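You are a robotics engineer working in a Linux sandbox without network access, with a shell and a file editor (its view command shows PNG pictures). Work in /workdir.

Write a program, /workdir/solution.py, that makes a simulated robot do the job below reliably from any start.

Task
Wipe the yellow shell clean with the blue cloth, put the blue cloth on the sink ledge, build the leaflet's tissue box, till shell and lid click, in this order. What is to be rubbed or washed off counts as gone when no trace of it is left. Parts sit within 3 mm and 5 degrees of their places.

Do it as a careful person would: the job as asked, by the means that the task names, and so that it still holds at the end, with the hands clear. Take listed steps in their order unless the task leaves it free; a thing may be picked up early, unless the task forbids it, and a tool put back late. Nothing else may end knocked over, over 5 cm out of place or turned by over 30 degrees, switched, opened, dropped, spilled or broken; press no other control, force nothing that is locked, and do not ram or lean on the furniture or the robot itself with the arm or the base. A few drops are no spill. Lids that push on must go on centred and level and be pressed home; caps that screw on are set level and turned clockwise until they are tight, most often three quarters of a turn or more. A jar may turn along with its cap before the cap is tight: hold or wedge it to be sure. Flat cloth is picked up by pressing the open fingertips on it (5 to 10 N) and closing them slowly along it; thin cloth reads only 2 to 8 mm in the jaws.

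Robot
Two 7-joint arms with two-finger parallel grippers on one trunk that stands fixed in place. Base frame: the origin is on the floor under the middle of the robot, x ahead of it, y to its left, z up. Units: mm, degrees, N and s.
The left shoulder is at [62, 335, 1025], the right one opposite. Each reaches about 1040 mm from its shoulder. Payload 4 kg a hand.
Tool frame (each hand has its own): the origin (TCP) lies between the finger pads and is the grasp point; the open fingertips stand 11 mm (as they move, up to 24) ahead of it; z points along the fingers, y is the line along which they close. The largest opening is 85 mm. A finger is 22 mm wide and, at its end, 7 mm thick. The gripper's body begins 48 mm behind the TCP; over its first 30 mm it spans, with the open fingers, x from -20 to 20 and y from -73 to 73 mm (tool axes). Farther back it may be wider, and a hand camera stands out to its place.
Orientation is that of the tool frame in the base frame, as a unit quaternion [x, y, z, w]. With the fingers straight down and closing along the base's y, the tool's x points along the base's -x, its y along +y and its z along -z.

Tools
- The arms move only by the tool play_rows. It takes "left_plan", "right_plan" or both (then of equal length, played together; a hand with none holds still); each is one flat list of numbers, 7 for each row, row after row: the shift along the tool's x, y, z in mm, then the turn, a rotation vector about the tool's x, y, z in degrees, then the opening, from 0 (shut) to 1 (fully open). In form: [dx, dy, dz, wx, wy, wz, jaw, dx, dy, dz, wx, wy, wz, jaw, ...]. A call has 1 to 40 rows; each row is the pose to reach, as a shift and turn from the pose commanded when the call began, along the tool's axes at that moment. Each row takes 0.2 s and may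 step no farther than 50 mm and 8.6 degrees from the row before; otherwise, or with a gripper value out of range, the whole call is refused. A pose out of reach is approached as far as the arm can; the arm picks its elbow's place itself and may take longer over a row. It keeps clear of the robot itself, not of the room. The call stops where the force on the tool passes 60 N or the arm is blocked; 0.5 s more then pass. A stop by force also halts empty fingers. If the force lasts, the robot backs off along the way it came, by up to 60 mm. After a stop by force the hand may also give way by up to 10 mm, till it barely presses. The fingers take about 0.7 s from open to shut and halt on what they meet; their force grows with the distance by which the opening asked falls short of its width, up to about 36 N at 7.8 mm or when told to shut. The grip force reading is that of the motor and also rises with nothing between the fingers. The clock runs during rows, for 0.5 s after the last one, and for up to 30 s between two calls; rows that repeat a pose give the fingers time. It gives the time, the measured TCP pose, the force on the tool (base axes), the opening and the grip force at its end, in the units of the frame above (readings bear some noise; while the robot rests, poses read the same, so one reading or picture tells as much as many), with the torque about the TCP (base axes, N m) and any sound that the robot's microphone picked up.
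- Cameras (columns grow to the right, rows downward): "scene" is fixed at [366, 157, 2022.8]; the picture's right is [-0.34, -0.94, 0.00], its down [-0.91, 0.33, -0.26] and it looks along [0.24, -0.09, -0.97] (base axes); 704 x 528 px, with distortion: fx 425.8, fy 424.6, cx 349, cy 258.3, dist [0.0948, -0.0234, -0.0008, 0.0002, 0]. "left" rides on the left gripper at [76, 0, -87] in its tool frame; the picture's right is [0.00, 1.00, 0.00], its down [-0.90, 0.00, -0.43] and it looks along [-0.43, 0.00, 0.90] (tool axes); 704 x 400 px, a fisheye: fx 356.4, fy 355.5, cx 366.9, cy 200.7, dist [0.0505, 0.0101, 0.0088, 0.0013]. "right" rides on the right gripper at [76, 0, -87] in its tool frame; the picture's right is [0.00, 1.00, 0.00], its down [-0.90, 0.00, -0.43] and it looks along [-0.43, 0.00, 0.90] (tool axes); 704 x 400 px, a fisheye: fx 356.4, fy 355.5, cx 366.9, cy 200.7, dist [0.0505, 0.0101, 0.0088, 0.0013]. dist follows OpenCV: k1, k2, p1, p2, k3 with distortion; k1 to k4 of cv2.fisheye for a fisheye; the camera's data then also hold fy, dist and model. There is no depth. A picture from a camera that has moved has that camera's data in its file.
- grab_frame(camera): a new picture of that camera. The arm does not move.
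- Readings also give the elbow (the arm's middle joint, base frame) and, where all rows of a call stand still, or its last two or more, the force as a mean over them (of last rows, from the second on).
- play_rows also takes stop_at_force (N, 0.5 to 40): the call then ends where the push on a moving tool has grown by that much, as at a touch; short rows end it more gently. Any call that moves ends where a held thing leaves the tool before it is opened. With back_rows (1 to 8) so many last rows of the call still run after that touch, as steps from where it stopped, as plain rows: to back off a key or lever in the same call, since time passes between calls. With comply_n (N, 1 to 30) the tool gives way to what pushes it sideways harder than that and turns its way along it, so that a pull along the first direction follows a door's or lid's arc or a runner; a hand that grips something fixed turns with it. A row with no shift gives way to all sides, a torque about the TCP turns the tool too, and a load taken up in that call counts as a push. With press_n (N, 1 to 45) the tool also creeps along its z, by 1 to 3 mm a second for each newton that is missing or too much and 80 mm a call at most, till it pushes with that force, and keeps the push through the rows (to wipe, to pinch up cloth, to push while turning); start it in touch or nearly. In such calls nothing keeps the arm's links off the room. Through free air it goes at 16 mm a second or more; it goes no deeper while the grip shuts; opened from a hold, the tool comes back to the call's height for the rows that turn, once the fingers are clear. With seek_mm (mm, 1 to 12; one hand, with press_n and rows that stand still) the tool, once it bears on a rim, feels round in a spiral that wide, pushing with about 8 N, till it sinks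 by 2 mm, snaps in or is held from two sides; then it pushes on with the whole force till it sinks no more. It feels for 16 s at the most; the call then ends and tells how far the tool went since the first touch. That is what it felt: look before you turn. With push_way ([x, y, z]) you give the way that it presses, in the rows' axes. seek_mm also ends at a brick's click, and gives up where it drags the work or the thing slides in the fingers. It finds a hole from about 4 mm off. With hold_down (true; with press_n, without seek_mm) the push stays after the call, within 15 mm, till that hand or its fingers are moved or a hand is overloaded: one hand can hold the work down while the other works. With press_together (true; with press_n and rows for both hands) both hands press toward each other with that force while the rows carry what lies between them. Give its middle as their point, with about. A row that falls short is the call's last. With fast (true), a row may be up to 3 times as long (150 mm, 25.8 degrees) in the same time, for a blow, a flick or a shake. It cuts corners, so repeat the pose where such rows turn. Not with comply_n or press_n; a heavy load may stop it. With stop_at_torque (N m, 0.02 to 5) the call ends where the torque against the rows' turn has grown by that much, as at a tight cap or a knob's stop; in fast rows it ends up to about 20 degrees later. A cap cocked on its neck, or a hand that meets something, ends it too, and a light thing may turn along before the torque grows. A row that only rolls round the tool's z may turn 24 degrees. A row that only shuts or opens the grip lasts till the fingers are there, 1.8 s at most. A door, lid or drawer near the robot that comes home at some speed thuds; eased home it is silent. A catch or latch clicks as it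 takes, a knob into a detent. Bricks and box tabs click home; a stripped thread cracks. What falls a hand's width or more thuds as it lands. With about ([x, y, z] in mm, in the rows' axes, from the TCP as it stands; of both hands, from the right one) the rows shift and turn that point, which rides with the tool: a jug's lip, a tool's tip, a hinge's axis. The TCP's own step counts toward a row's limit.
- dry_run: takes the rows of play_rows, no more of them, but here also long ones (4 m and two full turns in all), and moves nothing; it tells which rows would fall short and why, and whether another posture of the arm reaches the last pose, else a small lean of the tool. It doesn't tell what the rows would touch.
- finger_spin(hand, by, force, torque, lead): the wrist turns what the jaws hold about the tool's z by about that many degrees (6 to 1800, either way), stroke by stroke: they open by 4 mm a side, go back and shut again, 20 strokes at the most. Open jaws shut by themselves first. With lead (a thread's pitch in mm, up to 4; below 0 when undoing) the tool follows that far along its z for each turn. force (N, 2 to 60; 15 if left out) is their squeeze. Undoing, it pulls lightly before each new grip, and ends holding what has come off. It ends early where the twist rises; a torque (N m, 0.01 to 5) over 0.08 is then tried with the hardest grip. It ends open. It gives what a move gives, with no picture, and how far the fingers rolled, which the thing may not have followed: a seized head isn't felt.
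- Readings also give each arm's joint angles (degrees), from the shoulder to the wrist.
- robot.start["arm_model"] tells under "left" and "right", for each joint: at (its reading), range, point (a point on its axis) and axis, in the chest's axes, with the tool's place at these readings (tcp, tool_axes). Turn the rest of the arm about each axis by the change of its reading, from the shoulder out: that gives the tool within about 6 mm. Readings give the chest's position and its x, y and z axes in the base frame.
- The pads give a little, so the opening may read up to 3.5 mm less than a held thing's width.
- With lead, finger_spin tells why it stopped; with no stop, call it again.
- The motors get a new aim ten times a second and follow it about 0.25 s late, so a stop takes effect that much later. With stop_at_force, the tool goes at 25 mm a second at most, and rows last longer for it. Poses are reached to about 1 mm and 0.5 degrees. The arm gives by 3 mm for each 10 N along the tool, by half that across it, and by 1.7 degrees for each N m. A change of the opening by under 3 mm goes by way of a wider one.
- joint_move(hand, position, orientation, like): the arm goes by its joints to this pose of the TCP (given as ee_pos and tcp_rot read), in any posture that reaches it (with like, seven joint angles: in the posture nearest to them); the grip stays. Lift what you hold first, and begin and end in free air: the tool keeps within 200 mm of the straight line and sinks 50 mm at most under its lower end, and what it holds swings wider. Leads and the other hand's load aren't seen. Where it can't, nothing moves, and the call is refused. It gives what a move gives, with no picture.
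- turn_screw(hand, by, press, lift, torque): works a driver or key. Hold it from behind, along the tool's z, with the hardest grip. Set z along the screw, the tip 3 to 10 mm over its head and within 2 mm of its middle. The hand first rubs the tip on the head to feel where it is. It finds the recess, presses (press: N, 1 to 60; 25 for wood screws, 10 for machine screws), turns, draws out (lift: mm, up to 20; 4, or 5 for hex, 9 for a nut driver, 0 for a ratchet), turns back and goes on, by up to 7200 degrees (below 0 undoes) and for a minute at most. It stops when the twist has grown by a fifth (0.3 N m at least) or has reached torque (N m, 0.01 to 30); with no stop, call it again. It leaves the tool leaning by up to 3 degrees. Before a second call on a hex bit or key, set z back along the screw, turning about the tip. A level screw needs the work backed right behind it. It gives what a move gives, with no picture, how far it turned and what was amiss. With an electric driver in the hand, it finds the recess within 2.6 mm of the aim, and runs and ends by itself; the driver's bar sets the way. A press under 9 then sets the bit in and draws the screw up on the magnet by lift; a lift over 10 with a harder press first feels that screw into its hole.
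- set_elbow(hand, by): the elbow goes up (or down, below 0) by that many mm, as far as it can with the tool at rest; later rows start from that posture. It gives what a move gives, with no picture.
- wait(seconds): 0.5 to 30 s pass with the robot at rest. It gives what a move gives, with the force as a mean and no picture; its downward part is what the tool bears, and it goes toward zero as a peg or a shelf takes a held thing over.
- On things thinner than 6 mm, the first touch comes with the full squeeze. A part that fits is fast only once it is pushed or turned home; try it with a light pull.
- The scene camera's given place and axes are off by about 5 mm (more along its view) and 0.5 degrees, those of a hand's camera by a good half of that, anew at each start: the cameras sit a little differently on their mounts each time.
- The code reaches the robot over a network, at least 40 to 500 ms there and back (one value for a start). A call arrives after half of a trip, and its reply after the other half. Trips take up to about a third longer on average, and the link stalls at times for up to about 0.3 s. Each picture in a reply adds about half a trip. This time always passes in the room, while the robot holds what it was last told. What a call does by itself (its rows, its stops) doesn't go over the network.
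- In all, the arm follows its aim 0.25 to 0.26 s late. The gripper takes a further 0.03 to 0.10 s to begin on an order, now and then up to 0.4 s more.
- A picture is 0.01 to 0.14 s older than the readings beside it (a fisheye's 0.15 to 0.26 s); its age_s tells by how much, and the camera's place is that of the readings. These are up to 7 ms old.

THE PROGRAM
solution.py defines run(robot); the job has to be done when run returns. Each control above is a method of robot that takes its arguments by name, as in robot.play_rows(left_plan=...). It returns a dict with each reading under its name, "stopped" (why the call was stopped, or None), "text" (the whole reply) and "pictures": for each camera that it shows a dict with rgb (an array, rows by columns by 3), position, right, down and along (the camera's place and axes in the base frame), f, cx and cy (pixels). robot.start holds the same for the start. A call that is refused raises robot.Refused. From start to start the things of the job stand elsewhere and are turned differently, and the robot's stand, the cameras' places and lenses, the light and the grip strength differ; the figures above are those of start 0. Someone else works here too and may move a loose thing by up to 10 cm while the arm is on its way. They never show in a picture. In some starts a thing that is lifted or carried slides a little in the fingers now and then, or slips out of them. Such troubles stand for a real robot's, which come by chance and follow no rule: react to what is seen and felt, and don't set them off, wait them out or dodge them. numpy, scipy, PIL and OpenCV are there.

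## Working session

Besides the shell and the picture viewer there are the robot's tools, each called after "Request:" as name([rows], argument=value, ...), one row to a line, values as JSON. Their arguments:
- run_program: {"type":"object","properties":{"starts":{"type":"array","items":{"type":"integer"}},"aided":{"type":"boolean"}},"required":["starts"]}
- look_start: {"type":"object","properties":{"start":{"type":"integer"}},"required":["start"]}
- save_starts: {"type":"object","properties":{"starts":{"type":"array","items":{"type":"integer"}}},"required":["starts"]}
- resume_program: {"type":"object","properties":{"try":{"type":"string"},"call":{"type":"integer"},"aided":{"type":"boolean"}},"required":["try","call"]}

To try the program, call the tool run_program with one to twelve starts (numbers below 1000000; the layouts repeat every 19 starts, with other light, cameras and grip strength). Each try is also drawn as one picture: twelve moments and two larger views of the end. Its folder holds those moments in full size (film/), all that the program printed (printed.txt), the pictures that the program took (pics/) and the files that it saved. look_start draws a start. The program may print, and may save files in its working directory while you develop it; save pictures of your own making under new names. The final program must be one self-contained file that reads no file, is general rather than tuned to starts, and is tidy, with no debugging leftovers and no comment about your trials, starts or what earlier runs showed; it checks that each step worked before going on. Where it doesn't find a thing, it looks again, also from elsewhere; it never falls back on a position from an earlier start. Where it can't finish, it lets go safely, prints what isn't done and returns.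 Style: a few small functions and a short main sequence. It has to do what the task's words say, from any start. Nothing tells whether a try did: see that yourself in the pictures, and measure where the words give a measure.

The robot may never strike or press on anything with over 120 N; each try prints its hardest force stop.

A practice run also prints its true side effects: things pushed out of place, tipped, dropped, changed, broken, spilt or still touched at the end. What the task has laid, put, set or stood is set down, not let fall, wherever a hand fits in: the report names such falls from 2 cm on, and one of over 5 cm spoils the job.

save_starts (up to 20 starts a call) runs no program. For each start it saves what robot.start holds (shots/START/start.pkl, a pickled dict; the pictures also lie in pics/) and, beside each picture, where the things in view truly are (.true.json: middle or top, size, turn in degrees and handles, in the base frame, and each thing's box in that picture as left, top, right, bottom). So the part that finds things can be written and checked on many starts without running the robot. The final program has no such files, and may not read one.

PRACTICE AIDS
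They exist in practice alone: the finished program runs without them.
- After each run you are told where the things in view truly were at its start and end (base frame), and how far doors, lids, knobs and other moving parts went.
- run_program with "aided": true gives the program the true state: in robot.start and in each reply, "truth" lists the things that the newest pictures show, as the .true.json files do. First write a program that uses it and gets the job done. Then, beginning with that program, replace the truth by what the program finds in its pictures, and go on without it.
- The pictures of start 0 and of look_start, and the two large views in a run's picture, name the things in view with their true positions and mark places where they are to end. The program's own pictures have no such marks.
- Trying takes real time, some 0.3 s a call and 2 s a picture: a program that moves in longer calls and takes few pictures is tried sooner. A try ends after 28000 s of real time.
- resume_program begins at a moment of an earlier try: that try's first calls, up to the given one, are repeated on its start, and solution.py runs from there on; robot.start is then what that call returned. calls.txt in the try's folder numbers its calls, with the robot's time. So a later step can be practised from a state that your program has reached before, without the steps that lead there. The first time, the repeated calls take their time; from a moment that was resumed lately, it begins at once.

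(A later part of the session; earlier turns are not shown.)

```bash
cd /workdir; cat src/c_arm.py; sed -n 1,330p src/d_job.py
```

```text
# ---------------------------------------------------------------- moving

WRIST, REACH = 309.5, 722.0      # from the TCP back to the wrist; from the shoulder to the wrist
CLEAR = COUNTER + 115            # nothing on the work area stands as high as this


class Arm:
    def __init__(self, robot, side):
        self.robot, self.side, self.reading = robot, side, robot.start
        self.sign = 1 if side == 'left' else -1
        self.shoulder = np.array([60.0, 330 * self.sign, 1025])
        self.rest = shift(380, 400 * self.sign, 1120) @ DOWN
        self.camera = Camera(robot.start['pictures'][side], self.pose)
        self.opening, self.clicks = 85, 0      # clicks: tabs heard to snap in, less those that popped out
        self.load, self.held = None, None      # what the hand carries, and its pose in the tool

    def read(self, name):
        return np.array(self.reading[f'{self.side}_{name}'], float)

    @property
    def pose(self):
        pose = shift(*self.read('ee_pos'))
        pose[:3, :3] = Rotation.from_quat(self.read('tcp_rot')).as_matrix()
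        return pose

    def wrist(self, pose):
        return pose[:3, 3] - WRIST * pose[:3, 2] - self.shoulder

    def excess(self, pose):
        """By how much a pose is out of reach."""
        return norm(self.wrist(pose)) - REACH

    def heading(self, pose):
        x, y, _ = self.wrist(pose)
        return np.degrees(np.arctan2(y, x))

    def twist(self, pose):
        """The roll of the wrist at a pose."""
        return (yaw_of(pose @ DOWN) - self.heading(pose) + 180) % 360 - 180

    def handier(self, pose):
        """The pose or its half turn, whichever twists the wrist less."""
        return min(pose, pose @ turn(z=180), key=lambda p: abs(self.twist(p)))

    def leaned(self, pose, pivot=None):
        """The pose, leaned outward about a point till it is in reach."""
        pivot = pose[:3, 3] if pivot is None else pivot[:3, 3]
        for _ in range(60):
            if self.excess(pose) <= 0:
                break
            axis = turn(z=self.heading(pose))[:3, 1]
            pose = shift(*pivot) @ turn(*-axis) @ shift(*-pivot) @ pose
        return pose

    def facing(self, point, gap, pitch=0):
        """The pose that sets the camera a gap from a point; at a pitch of 25 it looks down."""
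        return self.leaned(point @ DOWN @ turn(y=pitch) @ shift(0.43 * gap - 76, 0, 87 - 0.9 * gap), point)

    def take_reply(self, reply):
        self.reading = reply
        for sound in re.findall('snap|click|pop', ''.join(re.findall('(?m)^heard.*', reply['text']))):
            self.clicks += -1 if sound == 'pop' else 1
        if self.load and (self.read('grip_width') < 1 or 'left the tool' in (reply['stopped'] or '')):
            place = None if self.load is CLOTH else shift(*self.pose[:2, 3], COUNTER)
            self.load = None
            raise Setback('it slipped out of the fingers', place)
        return reply['stopped']

    def play(self, rows, **options):
        plan = {f'{self.side}_plan': np.ravel(rows).astype(float).tolist()}
        return self.take_reply(self.robot.play_rows(**plan, **options))

    def follow(self, goals, step=30, still=0, **options):
        """Goes through poses in straight lines; tells what stopped it, if anything."""
        start = last = self.pose
        path = []
        for goal in goals:
            offset, angles = goal[:3, 3] - last[:3, 3], rotvec(inv(last) @ goal)
            shares = np.linspace(0, 1, int(max(norm(offset) / step, norm(angles) / 8)) + 2)[1:]
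            path += [shift(*offset * s) @ last @ turn(*angles * s) for s in shares]
            last = goal
        path += [last] * still
        for i in range(0, len(path), 40):
            steps = [inv(start) @ pose for pose in path[i:i + 40]]
            stop = self.play([[*s[:3, 3], *rotvec(s), self.opening / 85] for s in steps], **options)
            if stop:
                return stop
            start = start @ steps[-1]

    def feel(self, goal, force=4, step=4):
        """Goes slowly toward a pose; tells whether it touched something on the way."""
        return bool(self.follow([goal], step, stop_at_force=force))

    def rise(self, height, step=15):
        self.follow([self.leaned(shift(z=height) @ self.pose)], step)

    def back_off(self, length):
        self.follow([self.leaned(self.pose @ shift(z=-length))], 15)

    def route(self, goal, height):
        """Poses up to a height, across and down to a goal, rolling the wrist the way that it can go."""
        def numbers(pose):
            yaw = self.heading(pose) + self.twist(pose)
            return np.r_[pose[:3, 3], rotvec(pose @ DOWN @ turn(z=-yaw))[:2], yaw]

        start, end = numbers(self.pose), numbers(goal)
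        corners = [start, *(np.r_[n[:2], max(n[2], height), n[3:]] for n in (start, end)), end]
        path = [start]
        for a, b in zip(corners, corners[1:]):
            count = int(np.ceil(max(norm((b - a)[:3]) / 29, norm((b - a)[3:]) / 7.5)))
            path += [*np.linspace(a, b, count + 1)[1:]]
        return np.array([shift(*n[:3]) @ turn(*n[3:5]) @ turn(z=n[5]) @ DOWN for n in path])

    def take(self, route):
        path = [self.leaned(pose) for pose in route]
        if self.follow(path) or distance(self.pose, route[-1]) > 25:
            raise Setback('the arm did not get there')

    def travel(self, goal, height=CLEAR + 25):
        self.take(self.route(goal, height))

    def settle(self, goal):
        """Takes out the last millimetre that the joints' friction leaves."""
        for _ in range(6):
            offset, angles = goal[:3, 3] - self.pose[:3, 3], rotvec(inv(self.pose) @ goal)
            aside = norm(offset[:2]) + 1.5 * abs(angles[2])
            if aside < 0.5 and abs(offset[2]) < 1.5 and norm(angles) < 0.6:
                return
            self.follow([shift(*0.7 * offset) @ self.pose @ turn(*0.7 * angles)], still=3)

    def unfold(self):
        """Takes the rest pose, in the posture from which the work area is reached."""
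        like = [-self.sign * self.heading(self.rest), 25, 0, 75, 0, 80, -self.sign * self.twist(self.rest)]
        self.take_reply(self.robot.joint_move(hand=self.side, position=self.rest[:3, 3].tolist(),
                                              orientation=[1.0, 0.0, 0.0, 0.0], like=like))

    def park(self):
        if distance(self.pose, self.rest) > 30:
            self.travel(self.rest)

    def grip(self, opening):
        """Opens or shuts the jaws; gives the width that they then read."""
        self.opening, self.load = opening, None
        self.play([[0, 0, 0, 0, 0, 0, opening / 85]])
        return self.read('grip_width')

    def press(self, force):
        self.play([[0, 0, 0, 0, 0, 0, self.opening / 85]] * 5, press_n=force)

    def ease(self):
        """Takes the push off what the hand has pressed on."""
        for _ in range(4):
            push = self.read('wrist_force')[2]
            if push > 3:
                self.rise(0.35 * push)

    def look(self, pose=None):
        """A view from a pose, or from where the hand is."""
        if pose is not None:
            self.travel(pose)
        self.take_reply(self.robot.wait(seconds=0.8))
        picture = self.robot.grab_frame(camera=self.side)['pictures'][self.side]
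        return View(picture, self.camera, self.pose, float(self.read('grip_width')))


# ---------------------------------------------------------------- planning

# Boxes, as their lowest and highest corners, that have to be free of other parts.
BUILD_ROOM = [((-112, -48, -300), (112, 48, 300)), ((-55, -82, 30), (90, 82, 300))]
WIPE_ROOM = [((-110, -130, -300), (110, 50, 300)), ((-120, -230, 30), (120, 0, 300)),
             ((-130, -290, 60), (130, 0, 300)), ((-130, 0, 30), (25, 112, 300))]
ROUND_ABOUT = (0, 0), (1.2, 0), (-1.2, 0), (0, 1.3), (0, -1.3), (2.4, 1), (-2.4, -1), (-1, 2.5), (1, -2.5)
NEVER = 99                       # the count of extra grasps for what cannot be done


def clearance(boxes, frames, points):
    """How near points come to boxes, for one frame or each of many; below zero inside."""
    local = apply(inv(frames), points)
    return np.min([np.maximum(low - local, local - high).max(-1).min(-1)
                   for low, high in np.array(boxes)], 0)


def hand_room(part, hold):
    """The boxes, in the tool's axes, that the fingers, the hand's body and its camera take up."""
    inner, outer = part.grip_at(hold).width / 2, part.grip_at(hold).jaws[0] / 2
    return [((-12, inner, -48), (12, outer + 14, 22)), ((-12, -outer - 14, -48), (12, -inner, 22)),
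            ((-20, inner, -48), (20, outer + 30, -18)), ((-20, -outer - 30, -48), (20, -inner, -18)),
            ((-22, -75, -120), (22, 75, -48)), ((0, -35, -130), (105, 35, -62))]


def squared(grip, hold):
    """A part's pose in the tool, once the pads have centred it and turned it square."""
    off = grip @ hold
    return shift(off[0, 3], 0, off[2, 3]) @ turn(y=rotvec(off)[1]) @ inv(hold)


def rubbing(face, x, z, gap):
    """The cloth hand, slanting down at the shell's -y wall, its fingertips a gap from (x, z)."""
    return face @ shift(x, -36 - gap, z) @ turn(x=60) @ turn(z=90) @ DOWN @ shift(z=-24)


class Bench:
    """The two arms and what is known of the counter."""

    def __init__(self, robot):
        self.arms = self.left, self.right = Arm(robot, 'left'), Arm(robot, 'right')
        self.poses, self.homes, self.built, self.misses = {}, {}, [], []
        self.ledge = self.cloth = self.low = self.high = None

    def use(self, arm):
        """Gives the work area over to one arm."""
        self.other(arm).park()
        return arm

    def other(self, arm):
        return self.left if arm is self.right else self.right

    def nearest(self, pose):
        return min(self.arms, key=lambda arm: arm.excess(pose @ DOWN))

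    def others(self, *parts):
        """Points all over the parts other than these."""
        names = [part.name for part in parts]
        return np.vstack([apply(pose, p.body) for p, pose in self.poses.items() if p.name not in names])

    def inside(self, bodies):
        """Whether a body, or each of many, lies within the work area."""
        return ((bodies[..., :2] > self.low + 12) & (bodies[..., :2] < self.high)).all((-1, -2))

    def fence(self):
        """Points that stand for whatever is behind the work area or toward the sink."""
        (front, right), (back, left) = self.low - 35, self.high + 35
        return np.vstack([np.linspace((back, right, CLEAR - 15), (*end, CLEAR - 15), 40)
                          for end in ((front, right), (back, left + 250))])

    def loose(self):
        """The parts that stand free on the counter."""
        return [part for part in (BASE, PACK, SHELL, POT) if part in self.poses and part not in self.built]

    def has_fallen(self, part):
        return part.tipping is None and part.twin in self.poses

    def crowd(self, part, pose, hold):
        """The other parts that the hand would meet in taking one."""
        return [p for p, place in self.poses.items() if p.name != part.name
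                and clearance(hand_room(part, hold), pose @ hold, apply(place, p.body)) < 1]

    def stands_free(self, part, pose):
        """Whether a part can be taken by its usual grip."""
        if part in (FRAME, LID):
            if distance(pose, self.homes[part]) < 8 and tilt_of(pose) < 4:
                return True
            _, y, z = apply(pose, part.body).max(0)
            if y > self.high[1] + 5 or z > COUNTER + part.size[2] + 5:
                return False
        return part.pinch is part.grip or not any(self.crowd(part, pose, hold) for hold in part.grip.holds)

    def plan(self, part, start, goal, arms=None):
        """The best (arm, start, hold) to carry a part to a goal in one grasp, or None."""
        options, holds = [], part.grip.holds
        if not self.stands_free(part, start):
            if goal[2, 3] > COUNTER + 3:
                return None
            holds = part.pinch.holds
        starts = [start @ turn(z=spin) for spin in part.spins]
        if part is POT and distance(start, goal) < 30:
            starts = [start @ turn(z=yaw_of(goal) - yaw_of(start))]
        least = max(self.nearest(start).excess(start @ shift(z=30) @ holds[0]), 0)
        for arm, pose, hold in ((a, p, h) for a in arms or self.arms for p in starts for h in holds):
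            excess = arm.excess(shift(z=30) @ pose @ hold)
            if excess > least + 20:
                continue
            pick = arm.leaned(pose @ hold)
            place = goal @ inv(squared(inv(pick) @ pose, hold))
            twist = max(abs(arm.twist(pick)), abs(arm.twist(place)))
            stretch = arm.excess(shift(z=part.mouth + 15) @ place)
            if twist < 140 and stretch < -3:
                room = clearance(hand_room(part, hold), np.array([pick, place]), self.others(part))
                askew = abs((inv(pose) @ pick)[2, 1]) * 100
                cost = (max(excess, -40) + max(stretch, -40) / 2 + max(twist - 70, 0) / 2
                        + 5 * askew - 8 * room.clip(max=12).sum() - 15 * pick[2, 3])
                options.append((cost, (arm, pose, hold)))
        return min(options, key=lambda option: option[0])[1] if options else None

    def detours(self, part, start, goal, arms=None):
        return 0 if self.plan(part, start, goal, arms) else 1

    def best_spot(self, part, room, detours, movable=(), aside=20, keep=None):
        """The place for a part that takes the fewest extra grasps, and what is in the way there.

        detours counts such grasps for a place; keep is a room, with its frame, to stay out of.
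        """
        spots = level_poses(grid(*(np.arange(a, b, 15) for a, b in zip(self.low + 45, self.high)),
                                 [COUNTER], range(0, 360, 15 if part is not POT else 90)).reshape(-1, 4))
        bodies = apply(spots, part.body)
        usable = self.inside(bodies) & (clearance(*keep, bodies) > 8 if keep else True)
        spots, bodies = spots[usable], bodies[usable]
        others = [p for p in self.poses if p.name != part.name]
        space = np.array([clearance(room, spots, apply(self.poses[p], p.body)) for p in others])
        costs = ([1.2 if p in movable else NEVER for p in others] @ (space < 0)
                 + norm(spots[:, :2, 3] - (self.low[0] + 140, aside), axis=1) / 900
                 - np.where(space < 0, 25, space).min(0).clip(max=25) / 50)
        for p in {PACK, SHELL}.intersection(others).difference(self.built):
            costs += 0.5 * (clearance(p.room, self.poses[p], bodies) < 0)
        cost, best = NEVER / 2, None
        for i in np.argsort(costs):
            if costs[i] >= cost - 0.2:
                break
            cost, best = min((cost, best), (costs[i] + detours(spots[i]), i), key=lambda c: c[0])
        if best is None:
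            raise GiveUp(f'there is no place for the {part.name}')
        return spots[best], [p for p, gap in zip(others, space[:, best]) if gap < 0]

    def move_aside(self, part, keep):
        detours = lambda spot: NEVER * self.detours(part, self.poses[part], spot)
        self.bring(part, self.best_spot(part, part.room, detours, keep=keep)[0])

    def free_spot(self, part, room, detours, aside=20):
        """A place for a part, cleared of what was in the way."""
        movable = self.loose()
        while True:
            spot, in_the_way = self.best_spot(part, room, detours, movable, aside)
            try:
                for other in in_the_way:
                    movable.remove(other)
                    self.persist(other, lambda: self.move_aside(other, (room, spot)))
                return spot
            except GiveUp:
                continue

    # ------------------------------------------------------------ finding things

    def overview(self, arm, x, y, gap=430):
        point = shift(x, y, COUNTER)
        return self.use(arm).look(arm.facing(point @ turn(z=arm.heading(point @ DOWN) / 2), gap, 25))

    def find_cloth(self, near):
        for dx, dy in ((0, 0), (100, 0), (0, 220), (150, 260)):
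            self.cloth = cloth_in(self.overview(self.right, near[0, 3] + dx, near[1, 3] + dy))
            if self.cloth is not None:
                return self.cloth
        raise GiveUp('the cloth is not to be seen')

    def overviews(self):
        """Views of the whole counter from the ledge to the parts board."""
        x, y = self.low
        return [self.overview(arm, x + dx, y + dy)
                for arm, dy in ((self.right, 170), (self.left, 600)) for dx in (130, 300)]

    def spot(self, shapes, views, middle, span):
        """Searches views round a point for a part in any of its shapes; tells whether it was there."""
        part, found = shapes[0], []
        heights = {0, 22 if part in (FRAME, LID) else 8}
        if self.built:
            heights |= {22, 36, part.seat[2, 3]}
        for shape in shapes:
            near, reach = middle, span
            if shape is DIVIDER and self.homes:
                near, reach = self.homes[DIVIDER][:2, 3], abs(self.homes[DIVIDER][:2, :2]) @ (45, 10)
            if shape is FALLEN_DIVIDER:
                views = [view.without([apply(self.poses[BASE], BASE.body)]) for view in views]
            pose = search(shape, views, near - reach, near + reach, [COUNTER + h for h in heights])
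            shown = max(view.shows(apply(pose, shape.body)) for view in views)
            if shape is not FALLEN_DIVIDER or shown > 0.6:
                found.append((agreement(shape, views, pose), shape, pose))
        share, shape, pose = max(found, key=lambda candidate: candidate[0], default=(0, None, None))
        if share < {DIVIDER: 0.62, FALLEN_DIVIDER: 0.75}.get(shape, 0.5):
            return False
        self.poses.pop(part.twin, None)
        self.poses[part] = levelled(pose)
        self.poses[shape] = oriented(shape, views, pose if tilt_of(pose) > 4 else levelled(pose))
        return True

    def spot_anywhere(self, shapes, views):
        return self.spot(shapes, views, self.low + (240, 400), np.array([240, 480]))

    def find(self, part, near):
        """Looks for a part afresh, standing or fallen, near a pose first, then all over."""
        arm, middle = self.nearest(near), near[:2, 3]
        shapes = [part, part.twin] if part in (DIVIDER, POT) else [part]
        for offsets in (((-20, -70), (30, 70)), ((-110, 30), (90, -30))):
            views = [self.overview(arm, *(middle + offset), 340) for offset in offsets]
            if self.spot(shapes, views, middle, 200):
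                return
        if not self.spot_anywhere(shapes, self.overviews()):
            raise GiveUp(f'the {part.name} is not to be seen')

    def calibrate(self, arm):
        """Finds how the camera sits on the hand, from the shell seen at several turns of the wrist."""
        top = shift(*self.poses[SHELL][:3, 3]) @ shift(z=SHELL.size[2])
        top = top @ turn(z=arm.heading(top @ DOWN))
        mount, pose = arm.camera.mount, on_counter(self.poses[SHELL])
        views = [self.use(arm).look(arm.facing(top @ shift(y=y) @ turn(z=yaw), gap, pitch))
                 for y, yaw, gap, pitch in ((0, 100, 240, 0), (90, 0, 230, 0), (0, 0, 290, 25),
                                            (-90, 0, 230, 0), (0, -100, 240, 0))]
        pose = fit(SHELL, views, pose, SLIDING + MOUNT, (14, 10, 7, 5, 3, 2, 1.5, 1, 1))
        if min(agreement(SHELL, [view], pose) for view in views) < 0.45:
            arm.camera.mount = mount
            raise Setback('the views of the shell disagree')
        self.poses[SHELL] = oriented(SHELL, views, pose)

    def survey(self):
        """Finds the cloth on its ledge and all parts, and sets the bounds of the work area."""
        for arm in self.arms:
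            arm.unfold()
        self.ledge = shift(*self.find_cloth(shift(470, -440))[:3, 3]) @ shift(-4, -30)
        self.low = self.ledge[:2, 3] + (-53, 155)
        views = self.overviews()
        for view in views[1::2]:
            view.camera.white = np.median(chroma(view.rgb[60:300, 150:550]), (0, 1))
        for part in (SHELL, BASE, PACK, POT, LID, FRAME, DIVIDER):
            near = self.poses[LID] if part is DIVIDER else shift(*self.low + (200, 350))
            if not (self.spot([part], views, near[:2, 3], 170) if part is DIVIDER
                    else self.spot_anywhere([part], views)):
                self.find(part, near)
            if part is SHELL:
                for arm in self.arms:
                    self.persist(SHELL, lambda: self.calibrate(arm))
        self.homes = dict(self.poses)
        self.high = np.array([self.low[0] + 420, self.homes[DIVIDER][1, 3] - 60])

    def locate(self, arm, part, hold):
        """Measures a part from across and from just above its grasp, where the hand then stays."""
        guess, things = self.poses[part], self.others(part)
        beside = things[norm(things[:, :2] - (guess @ hold)[:2, 3], axis=1) < 85, 2] - guess[2, 3]
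        height = max([part.size[2] + 32, *beside + 25])
        above = shift(z=height - hold[2, 3]) @ hold
        over = levelled(guess) @ turn(z=yaw_of(hold @ DOWN) + 90)
        over = over @ shift(z=max(part.size[2] + 85, height + 25))
        views = [self.use(arm).look(arm.leaned(arm.handier(over @ DOWN) @ shift(10), guess))]
        pose = fit(part, views, guess, SLIDING, (10, 6, 4, 2.5, 1.5))
        views.append(arm.look(arm.leaned(pose @ above, pose @ hold)))
        pose = best_fit(part, views, [pose, fit(part, views, pose, LEVEL)], LOOSE)
        level = fit(part, views, levelled(pose), LEVEL, (2.5, 1.5, 1))
        if tilt_of(pose) < 2.5 and agreement(part, views, level) > agreement(part, views, pose) - 0.15:
            pose = level
        if min(agreement(part, [view], pose) for view in views) < (0.4 if part is BASE else 0.45):
            raise Setback('it is not where it was')
        if part is POT:
            pose = pose @ turn(z=yaw_of(guess) - yaw_of(pose))
        self.poses[part] = oriented(part, views, pose)
        return self.poses[part]

    def inspect(self, arm):
        """Measures the box as far as it is built; gives the views."""
        anchor = SHELL if SHELL in self.built else BASE
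        within = (BASE, PACK, FRAME, SHELL, DIVIDER) if anchor is SHELL else (BASE,)
        for _ in range(3):
            guess = self.poses[anchor]
            top = arm.handier(guess @ shift(z=anchor.size[2]) @ DOWN)
            views = [self.use(arm).look(arm.leaned(top @ shift(x, y, -105), top))
                     for x, y in ((20, -18), (-15, 18))]
            cover = [apply(pose, part.body) for part, pose in self.poses.items()
                     if part not in within and distance(pose, guess) < 160]
            bare = [view.without(cover) for view in views]
            pose = best_fit(anchor, bare, [guess @ shift(x) for x in range(-18, 19, 6)], SLIDING)
            found = agreement(anchor, bare, pose) > 0.55
            if not found:
                self.find(anchor, guess)
                pose = min(self.poses[anchor], self.poses[anchor] @ turn(z=180),
                           key=lambda either: abs(yaw_of(inv(guess) @ either)))
            self.poses.update({part: on_counter(pose) @ part.seat for part in self.built})
            if found:
                return views
        raise Setback('the box is not to be made out')

    def check_hold(self, arm):
        """Sees anew where the load is in the hand, since it may have slid down or be gripped askew."""
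        if arm.load not in (BASE, DIVIDER):
            views, askew = [arm.look()], arm.read('grip_width') > arm.load.grip.width + 1.2
            guesses = [shift(z=-z) @ arm.pose @ turn(x=roll) @ arm.held
                       for z in range(0, 36, 7) for roll in ((-9, 0, 9) if askew else (0,))]
            pose = best_fit(arm.load, views, guesses, HELD_ASKEW if askew else HELD)
            if agreement(arm.load, views, pose) > 0.5:
                arm.held = inv(arm.pose) @ pose

    # ------------------------------------------------------------ handling parts

    def persist(self, part, step, done=lambda: False):
        """Repeats a step after each setback, with the hands clear and the things found again."""
        for attempt in range(8):
            try:
                return step()
            except Setback as setback:
                print(f'{part.name}: {setback}; trying again')
                if setback.dropped_at is not None:
                    self.poses[part] = setback.dropped_at
            self.let_go()
            with contextlib.suppress(Setback):
                if done():
                    return
                neighbours = [p for p in self.loose() if p is not part] if attempt % 2 else []
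                for thing in [*neighbours, part]:
                    self.find(thing, self.poses[thing])
        raise GiveUp(f'the {part.name} could not be handled')
```

```bash
cd /workdir; sed -n 331,777p src/d_job.py
```

```text
    def let_go(self):
        """Puts back what the hands still hold, then opens and raises them."""
        for arm in sorted(self.arms, key=lambda arm: bool(arm.load)):
            with contextlib.suppress(Setback):
                if arm.load is CLOTH:
                    self.lay_cloth()
                elif arm.load:
                    self.set_down(arm, self.poses[arm.load])
            if arm.load:
                arm.load = None
                arm.feel(shift(z=COUNTER + 26 - arm.pose[2, 3]) @ arm.pose)
            if arm.opening < 85:
                arm.grip(min(arm.read('grip_width') + 6, 85))
                arm.back_off(max(CLEAR + 25 - arm.pose[2, 3], 40))
                arm.grip(85)

    def grasp(self, arm, part, pose, hold):
        """Closes the hand on a part from just above it; gives the part's pose in the tool."""
        grip, goal = part.grip_at(hold), arm.leaned(pose @ hold)
        above = goal @ shift(z=(part.size[2] + 32 - hold[2, 3]) / hold[2, 2])
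        goal = shift(z=max(COUNTER + fingertip(grip.width) - 2.5 - goal[2, 3], 0)) @ goal
        arm.grip(grip.jaws[0])
        if arm.feel(above, 6, 6):
            raise Setback('the fingers met something')
        arm.settle(above)
        if arm.feel(goal, 6, 6) and distance(arm.pose, goal) > 4:
            raise Setback('the fingers met something')
        arm.settle(goal)
        held = squared(inv(arm.pose) @ pose, hold)
        askew = abs((inv(pose) @ goal)[2, 1])
        if not max(grip.width - 2.5, 1) < arm.grip(0) < grip.width + 2.5 + 40 * askew:
            self.misses = [pose] if grip is FRAME.pinch and arm.read('grip_width') < 1 else []
            raise Setback('the grasp missed')
        self.misses = []
        return held

    def make_room(self, part, hold):
        """Moves away a tall neighbour that the hand would meet; tells whether there was one."""
        pose = self.poses[part]
        for other in self.crowd(part, pose, hold):
            if other in (SHELL, POT) and other not in self.built and part.name != POT.name:
                self.persist(other, lambda: self.move_aside(other, (part.room, pose)))
                return True
            if other is SHELL and SHELL in self.built and self.beside_box(pose):
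                return self.slide_box()

    def beside_box(self, pose):
        return clearance([(-BASE.size / 2, BASE.size / 2)], self.poses[BASE], on_counter(pose)[None, :3, 3]) > 5

    def slide_box(self):
        """Slides the box by its shell away from what lies beside it; tells whether it could."""
        box, things = self.poses[BASE], self.others(*self.built)
        steps = grid(range(-90, 91, 15), range(-90, 91, 15)).reshape(-1, 2)
        rooms = [clearance(BASE.room, np.array([shift(*step * s) @ box for s in (0, 0.3, 0.6, 1)]), things)
                 for step in steps]
        for step, room in sorted(zip(steps, rooms), key=lambda way: norm(way[0]) / 5 - min(way[1][-1], 50)):
            goal = shift(*step) @ box
            if room.argmin() or room[-1] < room[0] + 15 or not self.inside(apply(goal, BASE.body)):
                continue
            plan = self.plan(SHELL, self.poses[SHELL], goal @ SHELL.seat)
            if plan and self.reaches(goal):
                arm, _, hold = plan
                self.inspect(arm)
                arm.travel(shift(z=55) @ self.poses[SHELL] @ hold)
                self.grasp(arm, SHELL, self.poses[SHELL], hold)
                arm.follow([shift(*step) @ arm.pose], 8)
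                self.poses.update({part: shift(*step) @ self.poses[part] for part in self.built})
                self.release(arm, SHELL, self.poses[SHELL])
                return True

    def stage(self, part, goal, arms=None):
        """Puts a part on a free place from which one grasp takes it to a goal."""
        def detours(spot):
            start = spot if self.has_fallen(part) else self.poses[part]
            return NEVER * (self.detours(part, spot, goal, arms) or self.detours(part, start, spot))

        self.bring(part, self.free_spot(part, part.room, detours))

    def upside_down(self, part, pose):
        """Whether a flat part lies at its twin's height, or the frame's tab was missed at this pose."""
        if part is FRAME and any(distance(pose, miss) < 5 for miss in self.misses):
            return True
        return part.lift and tilt_of(pose) < 3 and abs(pose[2, 3] - COUNTER - part.lift) < 2.8

    def fetch(self, part, goal, arms=None):
        """Picks a part up for a goal, by way of another place if need be; gives the arm."""
        for _ in range(6):
            start, fallen = self.poses[part], self.has_fallen(part)
            if fallen and self.stands_free(part, goal):
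                return self.hand_over(part, goal)
            plan = not fallen and self.plan(part, start, goal, arms)
            if not plan:
                self.stage(part, goal, arms)
                continue
            arm, self.poses[part], hold = plan
            if self.make_room(part, hold):
                continue
            if goal[2, 3] > COUNTER + 3 and part.tipping is None:
                self.inspect(arm)
            pose = self.locate(arm, part, hold)
            if self.upside_down(part, pose):
                self.poses[part.twin] = pose @ shift(z=-part.lift)
            elif distance(pose, start) < 25 and abs(yaw_of(inv(plan[1]) @ pose)) < 20:
                arm.held, arm.load = self.grasp(arm, part, pose, hold), part
                arm.rise(45 if part is DIVIDER else 28, 7)
                return arm
        raise Setback('it keeps changing its place')

    def hand_over(self, part, goal):
        """One hand lifts a fallen part and holds it out; the other, which is given, takes it by its top."""
        fallen = part.twin
        givers = sorted(self.arms, key=lambda arm: arm.excess(self.poses[fallen] @ DOWN))
        plans = [self.plan(part, goal, goal, [self.other(giver)]) for giver in givers]
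        if not any(plans):
            raise GiveUp(f'the place of the {part.name} is out of reach')
        taker, _, hold = plans[0] or plans[1]
        giver = self.other(taker)
        lean = tilt_of(fallen.tipping) / 2
        meeting = (shift(min(self.low[0] + 220, 690), 0, CLEAR + 1.3 * lean)
                   @ turn(x=-lean * giver.sign) @ turn(z=-90 * giver.sign))
        self.fetch(fallen, meeting, [giver])
        giver.travel(meeting @ inv(giver.held), meeting[2, 3])
        self.check_hold(giver)
        pose = max((giver.pose @ giver.held @ fallen.tipping @ turn(z=spin) for spin in part.spins),
                   key=lambda p: distance(p @ hold @ taker.camera.mount, giver.pose @ giver.camera.mount))
        taker.travel(pose @ hold @ shift(z=-80))
        taker.held, taker.load = self.grasp(taker, part, pose, hold), part
        giver.grip(fallen.grip.jaws[0])
        giver.back_off(80)
        giver.grip(85)
        giver.park()
        del self.poses[fallen]
        return taker

    def carry(self, arm, goal):
        """Takes the load to above a goal, no higher than the things along the way call for."""
        part, place = arm.load, goal @ inv(arm.held)
        route = self.use(arm).route(shift(z=arm.pose[2, 3] - place[2, 3]) @ place, 0)
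        lifts = np.array([shift(z=z) for z in range(0, 160, 6)])
        tools, things = lifts[:, None] @ route, np.vstack([self.others(part), self.fence()])
        hull = part.size * (0.5, 0.5, 0)
        room = np.min([clearance([(-hull, hull + (0, 0, 300))], tools @ arm.held, things),
                       clearance(hand_room(part, part.grip.holds[0]), tools, things) + 5,
                       apply(tools @ arm.held, part.body)[..., 2].min(-1) - COUNTER - 8], 0)
        need = maximum_filter1d((room < 25).cumprod(0).sum(0).clip(max=len(lifts) - 1), 3)
        arch = np.minimum(np.maximum.accumulate(need), np.maximum.accumulate(need[::-1])[::-1])
        arm.take(lifts[arch] @ route)
        self.check_hold(arm)

    def set_down(self, arm, goal):
        self.carry(arm, goal)
        place = goal @ inv(arm.held)
        if arm.feel(arm.leaned(shift(z=35) @ place), 4, 6):
            raise Setback('something is in the way')
        arm.feel(arm.leaned(shift(z=-12) @ place))
        self.release(arm, arm.load, goal)

    def release(self, arm, part, pose):
        arm.grip(min(part.grip.jaws[1], arm.read('grip_width') + 15))
        self.poses[part] = pose
        arm.rise(pose[2, 3] + part.size[2] + 40 - arm.pose[2, 3])
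        arm.grip(85)

    def bring(self, part, goal):
        self.set_down(self.fetch(part, goal), goal)

    # ------------------------------------------------------------ wiping

    def marks(self):
        """The dirtier long wall of the shell, as the turn that makes it -y, and the marks on it."""
        arm, found = self.nearest(self.poses[SHELL]), []
        for spin in (0, 180):
            face = self.poses[SHELL] @ turn(z=spin)
            views = [self.use(arm).look(arm.leaned(arm.handier(face @ shift(0, -y, z) @ DOWN),
                                                   face @ shift(z=40)))
                     for y, z in ((140, 160), (205, 150))]
            face = fit(SHELL, views, face, SLIDING)
            if agreement(SHELL, views, face) < 0.4:
                raise Setback('it is not where it was')
            found.append((turn(z=spin), marks_in(views, face)))
        return max(found, key=lambda wall: len(wall[1]))

    def pinch(self, face):
        """How the left hand reaches the shell's +y wall, leaning along it if need be; or None."""
        for pitch in range(0, 41, 5):
            hold = SHELL.pinch.holds[0] @ turn(y=pitch)
            if self.left.excess(shift(z=50) @ face @ hold) < -10:
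                return hold

    def wiping_place(self, spin):
        def detours(face):
            hand, hold = rubbing(face, 0, 38, 80), self.pinch(face)
            if (hold is None or not -80 < yaw_of(face) < 20 or hand[0, 3] < self.low[0] + 20
                    or not -400 < self.right.excess(hand) < -60):
                return NEVER
            return self.detours(SHELL, self.poses[SHELL], face @ spin) + (tilt_of(hold @ DOWN) / 45) ** 2

        return self.free_spot(SHELL, WIPE_ROOM, detours, -170)

    def present(self, spin):
        """Stands the shell where the left hand can hold it and the right one wipe the dirty wall."""
        face = self.wiping_place(spin)
        self.bring(SHELL, face @ spin)
        hold = spin @ self.pinch(face)
        pose = self.locate(self.left, SHELL, hold)
        if distance(pose, face) > 20 or abs(yaw_of(inv(face @ spin) @ pose)) > 20:
            raise Setback('it is not where it was put')
        self.grasp(self.left, SHELL, pose, hold)
        return pose @ spin

    def take_cloth(self):
        arm = self.right
        for _ in range(4):
            view = arm.look(arm.facing(self.cloth, 260, 15))
            cloth = cloth_in(view)
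            if cloth is None:
                raise Setback('the cloth is not where it was')
            self.cloth = cloth
            arm.grip(51)
            arm.travel(arm.leaned(shift(z=50) @ cloth @ DOWN))
            arm.feel(shift(z=-55) @ arm.pose, 3, 3)
            closing = np.r_[0.6, np.linspace(0.6, 0, 11), 0, 0]
            arm.play([[0, 0, 0, 0, 0, 0, jaw] for jaw in closing], press_n=8)
            arm.opening = 0
            arm.rise(60)
            if arm.read('grip_width') > 1.5:
                arm.load = CLOTH
                return
            arm.grip(85)
        raise Setback('the cloth did not come up')

    def rub(self, face, marks):
        arm = self.right
        low = np.min([*marks, (-30, 0, 30)], 0) - (20, 0, 2)
        high = np.max([*marks, (30, 0, 46)], 0) + (20, 0, 0)
        (left, _, bottom), (right, _, top) = np.clip([low, high], (-80, -99, 24), (80, 99, 60))
        arm.travel(rubbing(face, 0, 45, 100), CLEAR + 150)
        arm.follow([rubbing(face, 0, 38, 40)], 15)
        if not arm.feel(rubbing(face, 0, 38, -5), 5):
            raise Setback('the cloth did not touch it')
        middle = (bottom + top) / 2
        strokes = ((left, middle), (left, bottom), (right, bottom), (right, top), (left, top),
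                   (left, middle), (right, middle), (0, middle))
        for _ in range(3):
            gap = -36 - (inv(face) @ arm.pose @ shift(z=24))[1, 3]
            arm.follow([rubbing(face, x, z, gap) for x, z in strokes], 15, press_n=6,
                       push_way=(inv(arm.pose) @ face)[:3, 1].tolist())
        arm.follow([rubbing(face, 0, 45, 100)], 15)

    def lay_cloth(self):
        """Lays the hanging cloth along the ledge, foot first."""
        arm = self.right
        arm.travel(self.ledge @ shift(0, 45, 150) @ DOWN, CLEAR + 150)
        arm.follow([self.ledge @ shift(0, 40, 110) @ DOWN, self.ledge @ shift(0, -35, 50) @ DOWN], 12)
        arm.feel(self.ledge @ shift(0, -35, 24) @ DOWN, 3)
        arm.grip(50)
        arm.rise(100)
        arm.grip(85)

    def cloth_to_ledge(self):
        """Sees to it that the cloth lies on the ledge."""
        for _ in range(5):
            try:
                if self.right.load:
                    self.lay_cloth()
                x, y = (inv(self.ledge) @ self.find_cloth(self.ledge))[:2, 3]
                if abs(x) < 25 and abs(y) < 70:
                    return
                self.take_cloth()
            except Setback as setback:
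                print(f'{CLOTH}: {setback}; trying again')
                self.let_go()
        raise GiveUp('the cloth would not stay on the ledge')

    def wipe_wall(self, spin, marks):
        self.cloth_to_ledge()
        face = self.present(spin)
        self.take_cloth()
        self.rub(face, marks)
        self.left.grip(SHELL.pinch.jaws[0])
        self.left.rise(70)
        self.left.grip(85)
        self.left.park()
        self.cloth_to_ledge()

    def wipe_shell(self):
        spin, marks = self.persist(SHELL, self.marks)
        for _ in range(5):
            self.persist(SHELL, lambda: self.wipe_wall(spin, marks))
            spin, marks = self.persist(SHELL, self.marks)
            if not len(marks):
                return
        raise GiveUp('marks are left on the shell')

    # ------------------------------------------------------------ building

    def reaches(self, box, spare=0):
        """Whether the parts from the board can go into a box at this pose."""
        return all(self.plan(part, self.homes[part], shift(z=spare) @ box @ part.seat) for part in ON_BOARD)

    def building_place(self):
        def detours(box):
            if not self.reaches(box, 15):
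                return NEVER
            return sum(self.detours(p, self.poses[p], box @ p.seat) for p in (BASE, PACK, SHELL, POT))

        box = self.poses[BASE]
        if clearance(BUILD_ROOM, box, self.others(BASE)) > 3 and detours(box) < 2:
            return box
        return self.free_spot(BASE, BUILD_ROOM, detours)

    def place_base(self):
        box = self.building_place()
        if box is not self.poses[BASE]:
            self.bring(BASE, box)
        hold = inv(box) @ self.left.handier(box @ shift(z=18) @ DOWN)
        if not self.reaches(self.locate(self.left, BASE, hold)):
            raise Setback('it is out of reach')

    def clicked(self):
        """Whether one more part has clicked in than has been built in."""
        return self.left.clicks + self.right.clicks > sum(part.clicks for part in self.built)

    def click(self, arm):
        """Presses ever harder till the tabs click."""
        for force in (6, 10, 13, 16, 20, 25):
            if not self.clicked():
                arm.press(force)
        arm.ease()
        return self.clicked()

    def insert(self, arm, part):
        """Lowers a part into its seat, trying round about if it catches."""
        seat = self.poses[BASE] @ part.seat
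        self.carry(arm, seat)
        for x, y in ROUND_ABOUT:
            goal = seat @ shift(x, y) @ inv(arm.held)
            if part is DIVIDER:
                goal = shift(z=max(seat[2, 3] + 97 - goal[2, 3], 0)) @ goal
            over = shift(z=max(seat[2, 3] + part.mouth + 6, CLEAR - 25) - seat[2, 3]) @ goal
            if arm.pose[2, 3] > over[2, 3] + 20:
                arm.follow([shift(z=20) @ over], 15)
            mouth = shift(z=part.mouth + 5) @ goal
            if not arm.feel(mouth, 4, 6):
                arm.settle(mouth)
                arm.feel(shift(z=-3) @ goal, 4, 3 if part.mouth < 20 else 5)
            gap = arm.pose[2, 3] - goal[2, 3]
            if gap < {DIVIDER: 40, FRAME: 11, SHELL: 4.5, LID: 4.5}.get(part, 3):
                if not part.clicks or self.click(arm):
                    return
            arm.rise(max(part.mouth + 6 - gap, 8), 5)
            self.check_hold(arm)
        raise Setback('it would not go in')

    def square_stack(self, arm):
        """Lines the frame and the pack up in the middle of the base, between the fingers."""
        arm.grip(80)
        goal = self.poses[BASE] @ FRAME.seat @ shift(z=4) @ DOWN
        goal = min(goal, goal @ turn(z=180), key=lambda pose: norm(rotvec(inv(arm.pose) @ pose)))
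        arm.feel(goal)
        arm.settle(goal)
        arm.grip(53)

    def off_seat(self, part):
        return norm((self.poses[BASE] @ part.seat - self.poses[part])[:2, 3])

    def height_of(self, arm, point):
        """Feels with a shut finger how far above a point a top is."""
        goal = arm.handier(point @ DOWN) @ shift(z=-fingertip(0))
        arm.grip(0)
        arm.travel(shift(z=25) @ goal, 0)
        if arm.feel(shift(z=-6) @ goal, 4, 3):
            arm.press(6)
        height = arm.pose[2, 3] - goal[2, 3]
        arm.rise(40)
        arm.grip(85)
        return height

    def seated(self, part):
        """Whether a part that has been let go sits in its place."""
        if part.clicks:
            return self.clicked()
        if self.off_seat(part) > 30:
            return False
        arm = min(self.arms, key=lambda arm: distance(arm.pose, self.poses[BASE]))
        views = self.inspect(arm)
        seat = self.poses[BASE] @ part.seat
        if part is DIVIDER:
            return abs(self.height_of(arm, seat @ turn(z=-90) @ shift(5, 0, part.size[2]))) < 3
        guesses = [seat @ shift(x, y) for x in (0, -7, 7) for y in (0, -7, 7, -14, 14)]
        pose = best_fit(part, views, guesses, SLIDING)
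        off, askew = inv(seat) @ pose, inv(pose) @ fit(part, views, pose, LOOSE)
        seen = agreement(part, views, pose) > 0.55 and in_colour(part, views, pose[None], 2)[0] > 0.12
        square = abs(yaw_of(off)) < 4 and tilt_of(askew) < 4.5 and abs(askew[2, 3]) < 4.5
        return seen and norm(off[:2, 3]) < 2.5 and (square or part is POT)

    def mend_box(self, part, again):
        """After a setback, takes a part off the box and sets right what it has shifted there."""
        on_box = self.off_seat(part) < 110 and self.poses[part][2, 3] > COUNTER + 4
        if part in (FRAME, SHELL, LID) and on_box:
            self.stage(part, self.poses[BASE] @ part.seat)
        below = self.built[-1]
        if below in (PACK, FRAME) and (part is SHELL and again % 3 == 0 or not self.seated(below)):
            self.built.pop()
            self.find(below, self.poses[below])
            self.add(below, 1)

    def fit_in(self, part, again):
        if again:
            self.mend_box(part, again)
        arm = self.fetch(part, self.poses[BASE] @ part.seat)
        self.insert(arm, part)
        if part is FRAME:
            self.square_stack(arm)
        self.release(arm, part, self.poses[BASE] @ part.seat)
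        if not self.seated(part):
            raise Setback('it is not in its place')

    def add(self, part, tries=0):
        tries = itertools.count(tries)
        self.persist(part, lambda: self.fit_in(part, next(tries)),
                     lambda: part not in (PACK, FRAME) and self.seated(part))
        self.poses[part] = self.poses[BASE] @ part.seat
        self.built.append(part)

    def build(self):
        self.persist(BASE, self.place_base)
        self.built.append(BASE)
        for part in PARTS[1:]:
            self.add(part)


def run(robot):
    bench = Bench(robot)
    steps = [('finding the things', bench.survey), ('wiping the shell', bench.wipe_shell),
             ('putting the cloth on the ledge', bench.cloth_to_ledge), ('building the box', bench.build)]
    try:
        while steps:
            steps[0][1]()
            steps.pop(0)
    except Exception as reason:
        print(f'Stopped: {reason}. Not done: {", ".join(name for name, _ in steps)}.')
    with contextlib.suppress(Setback, robot.Refused):
        bench.let_go()
        for arm in bench.arms:
            arm.park()
```

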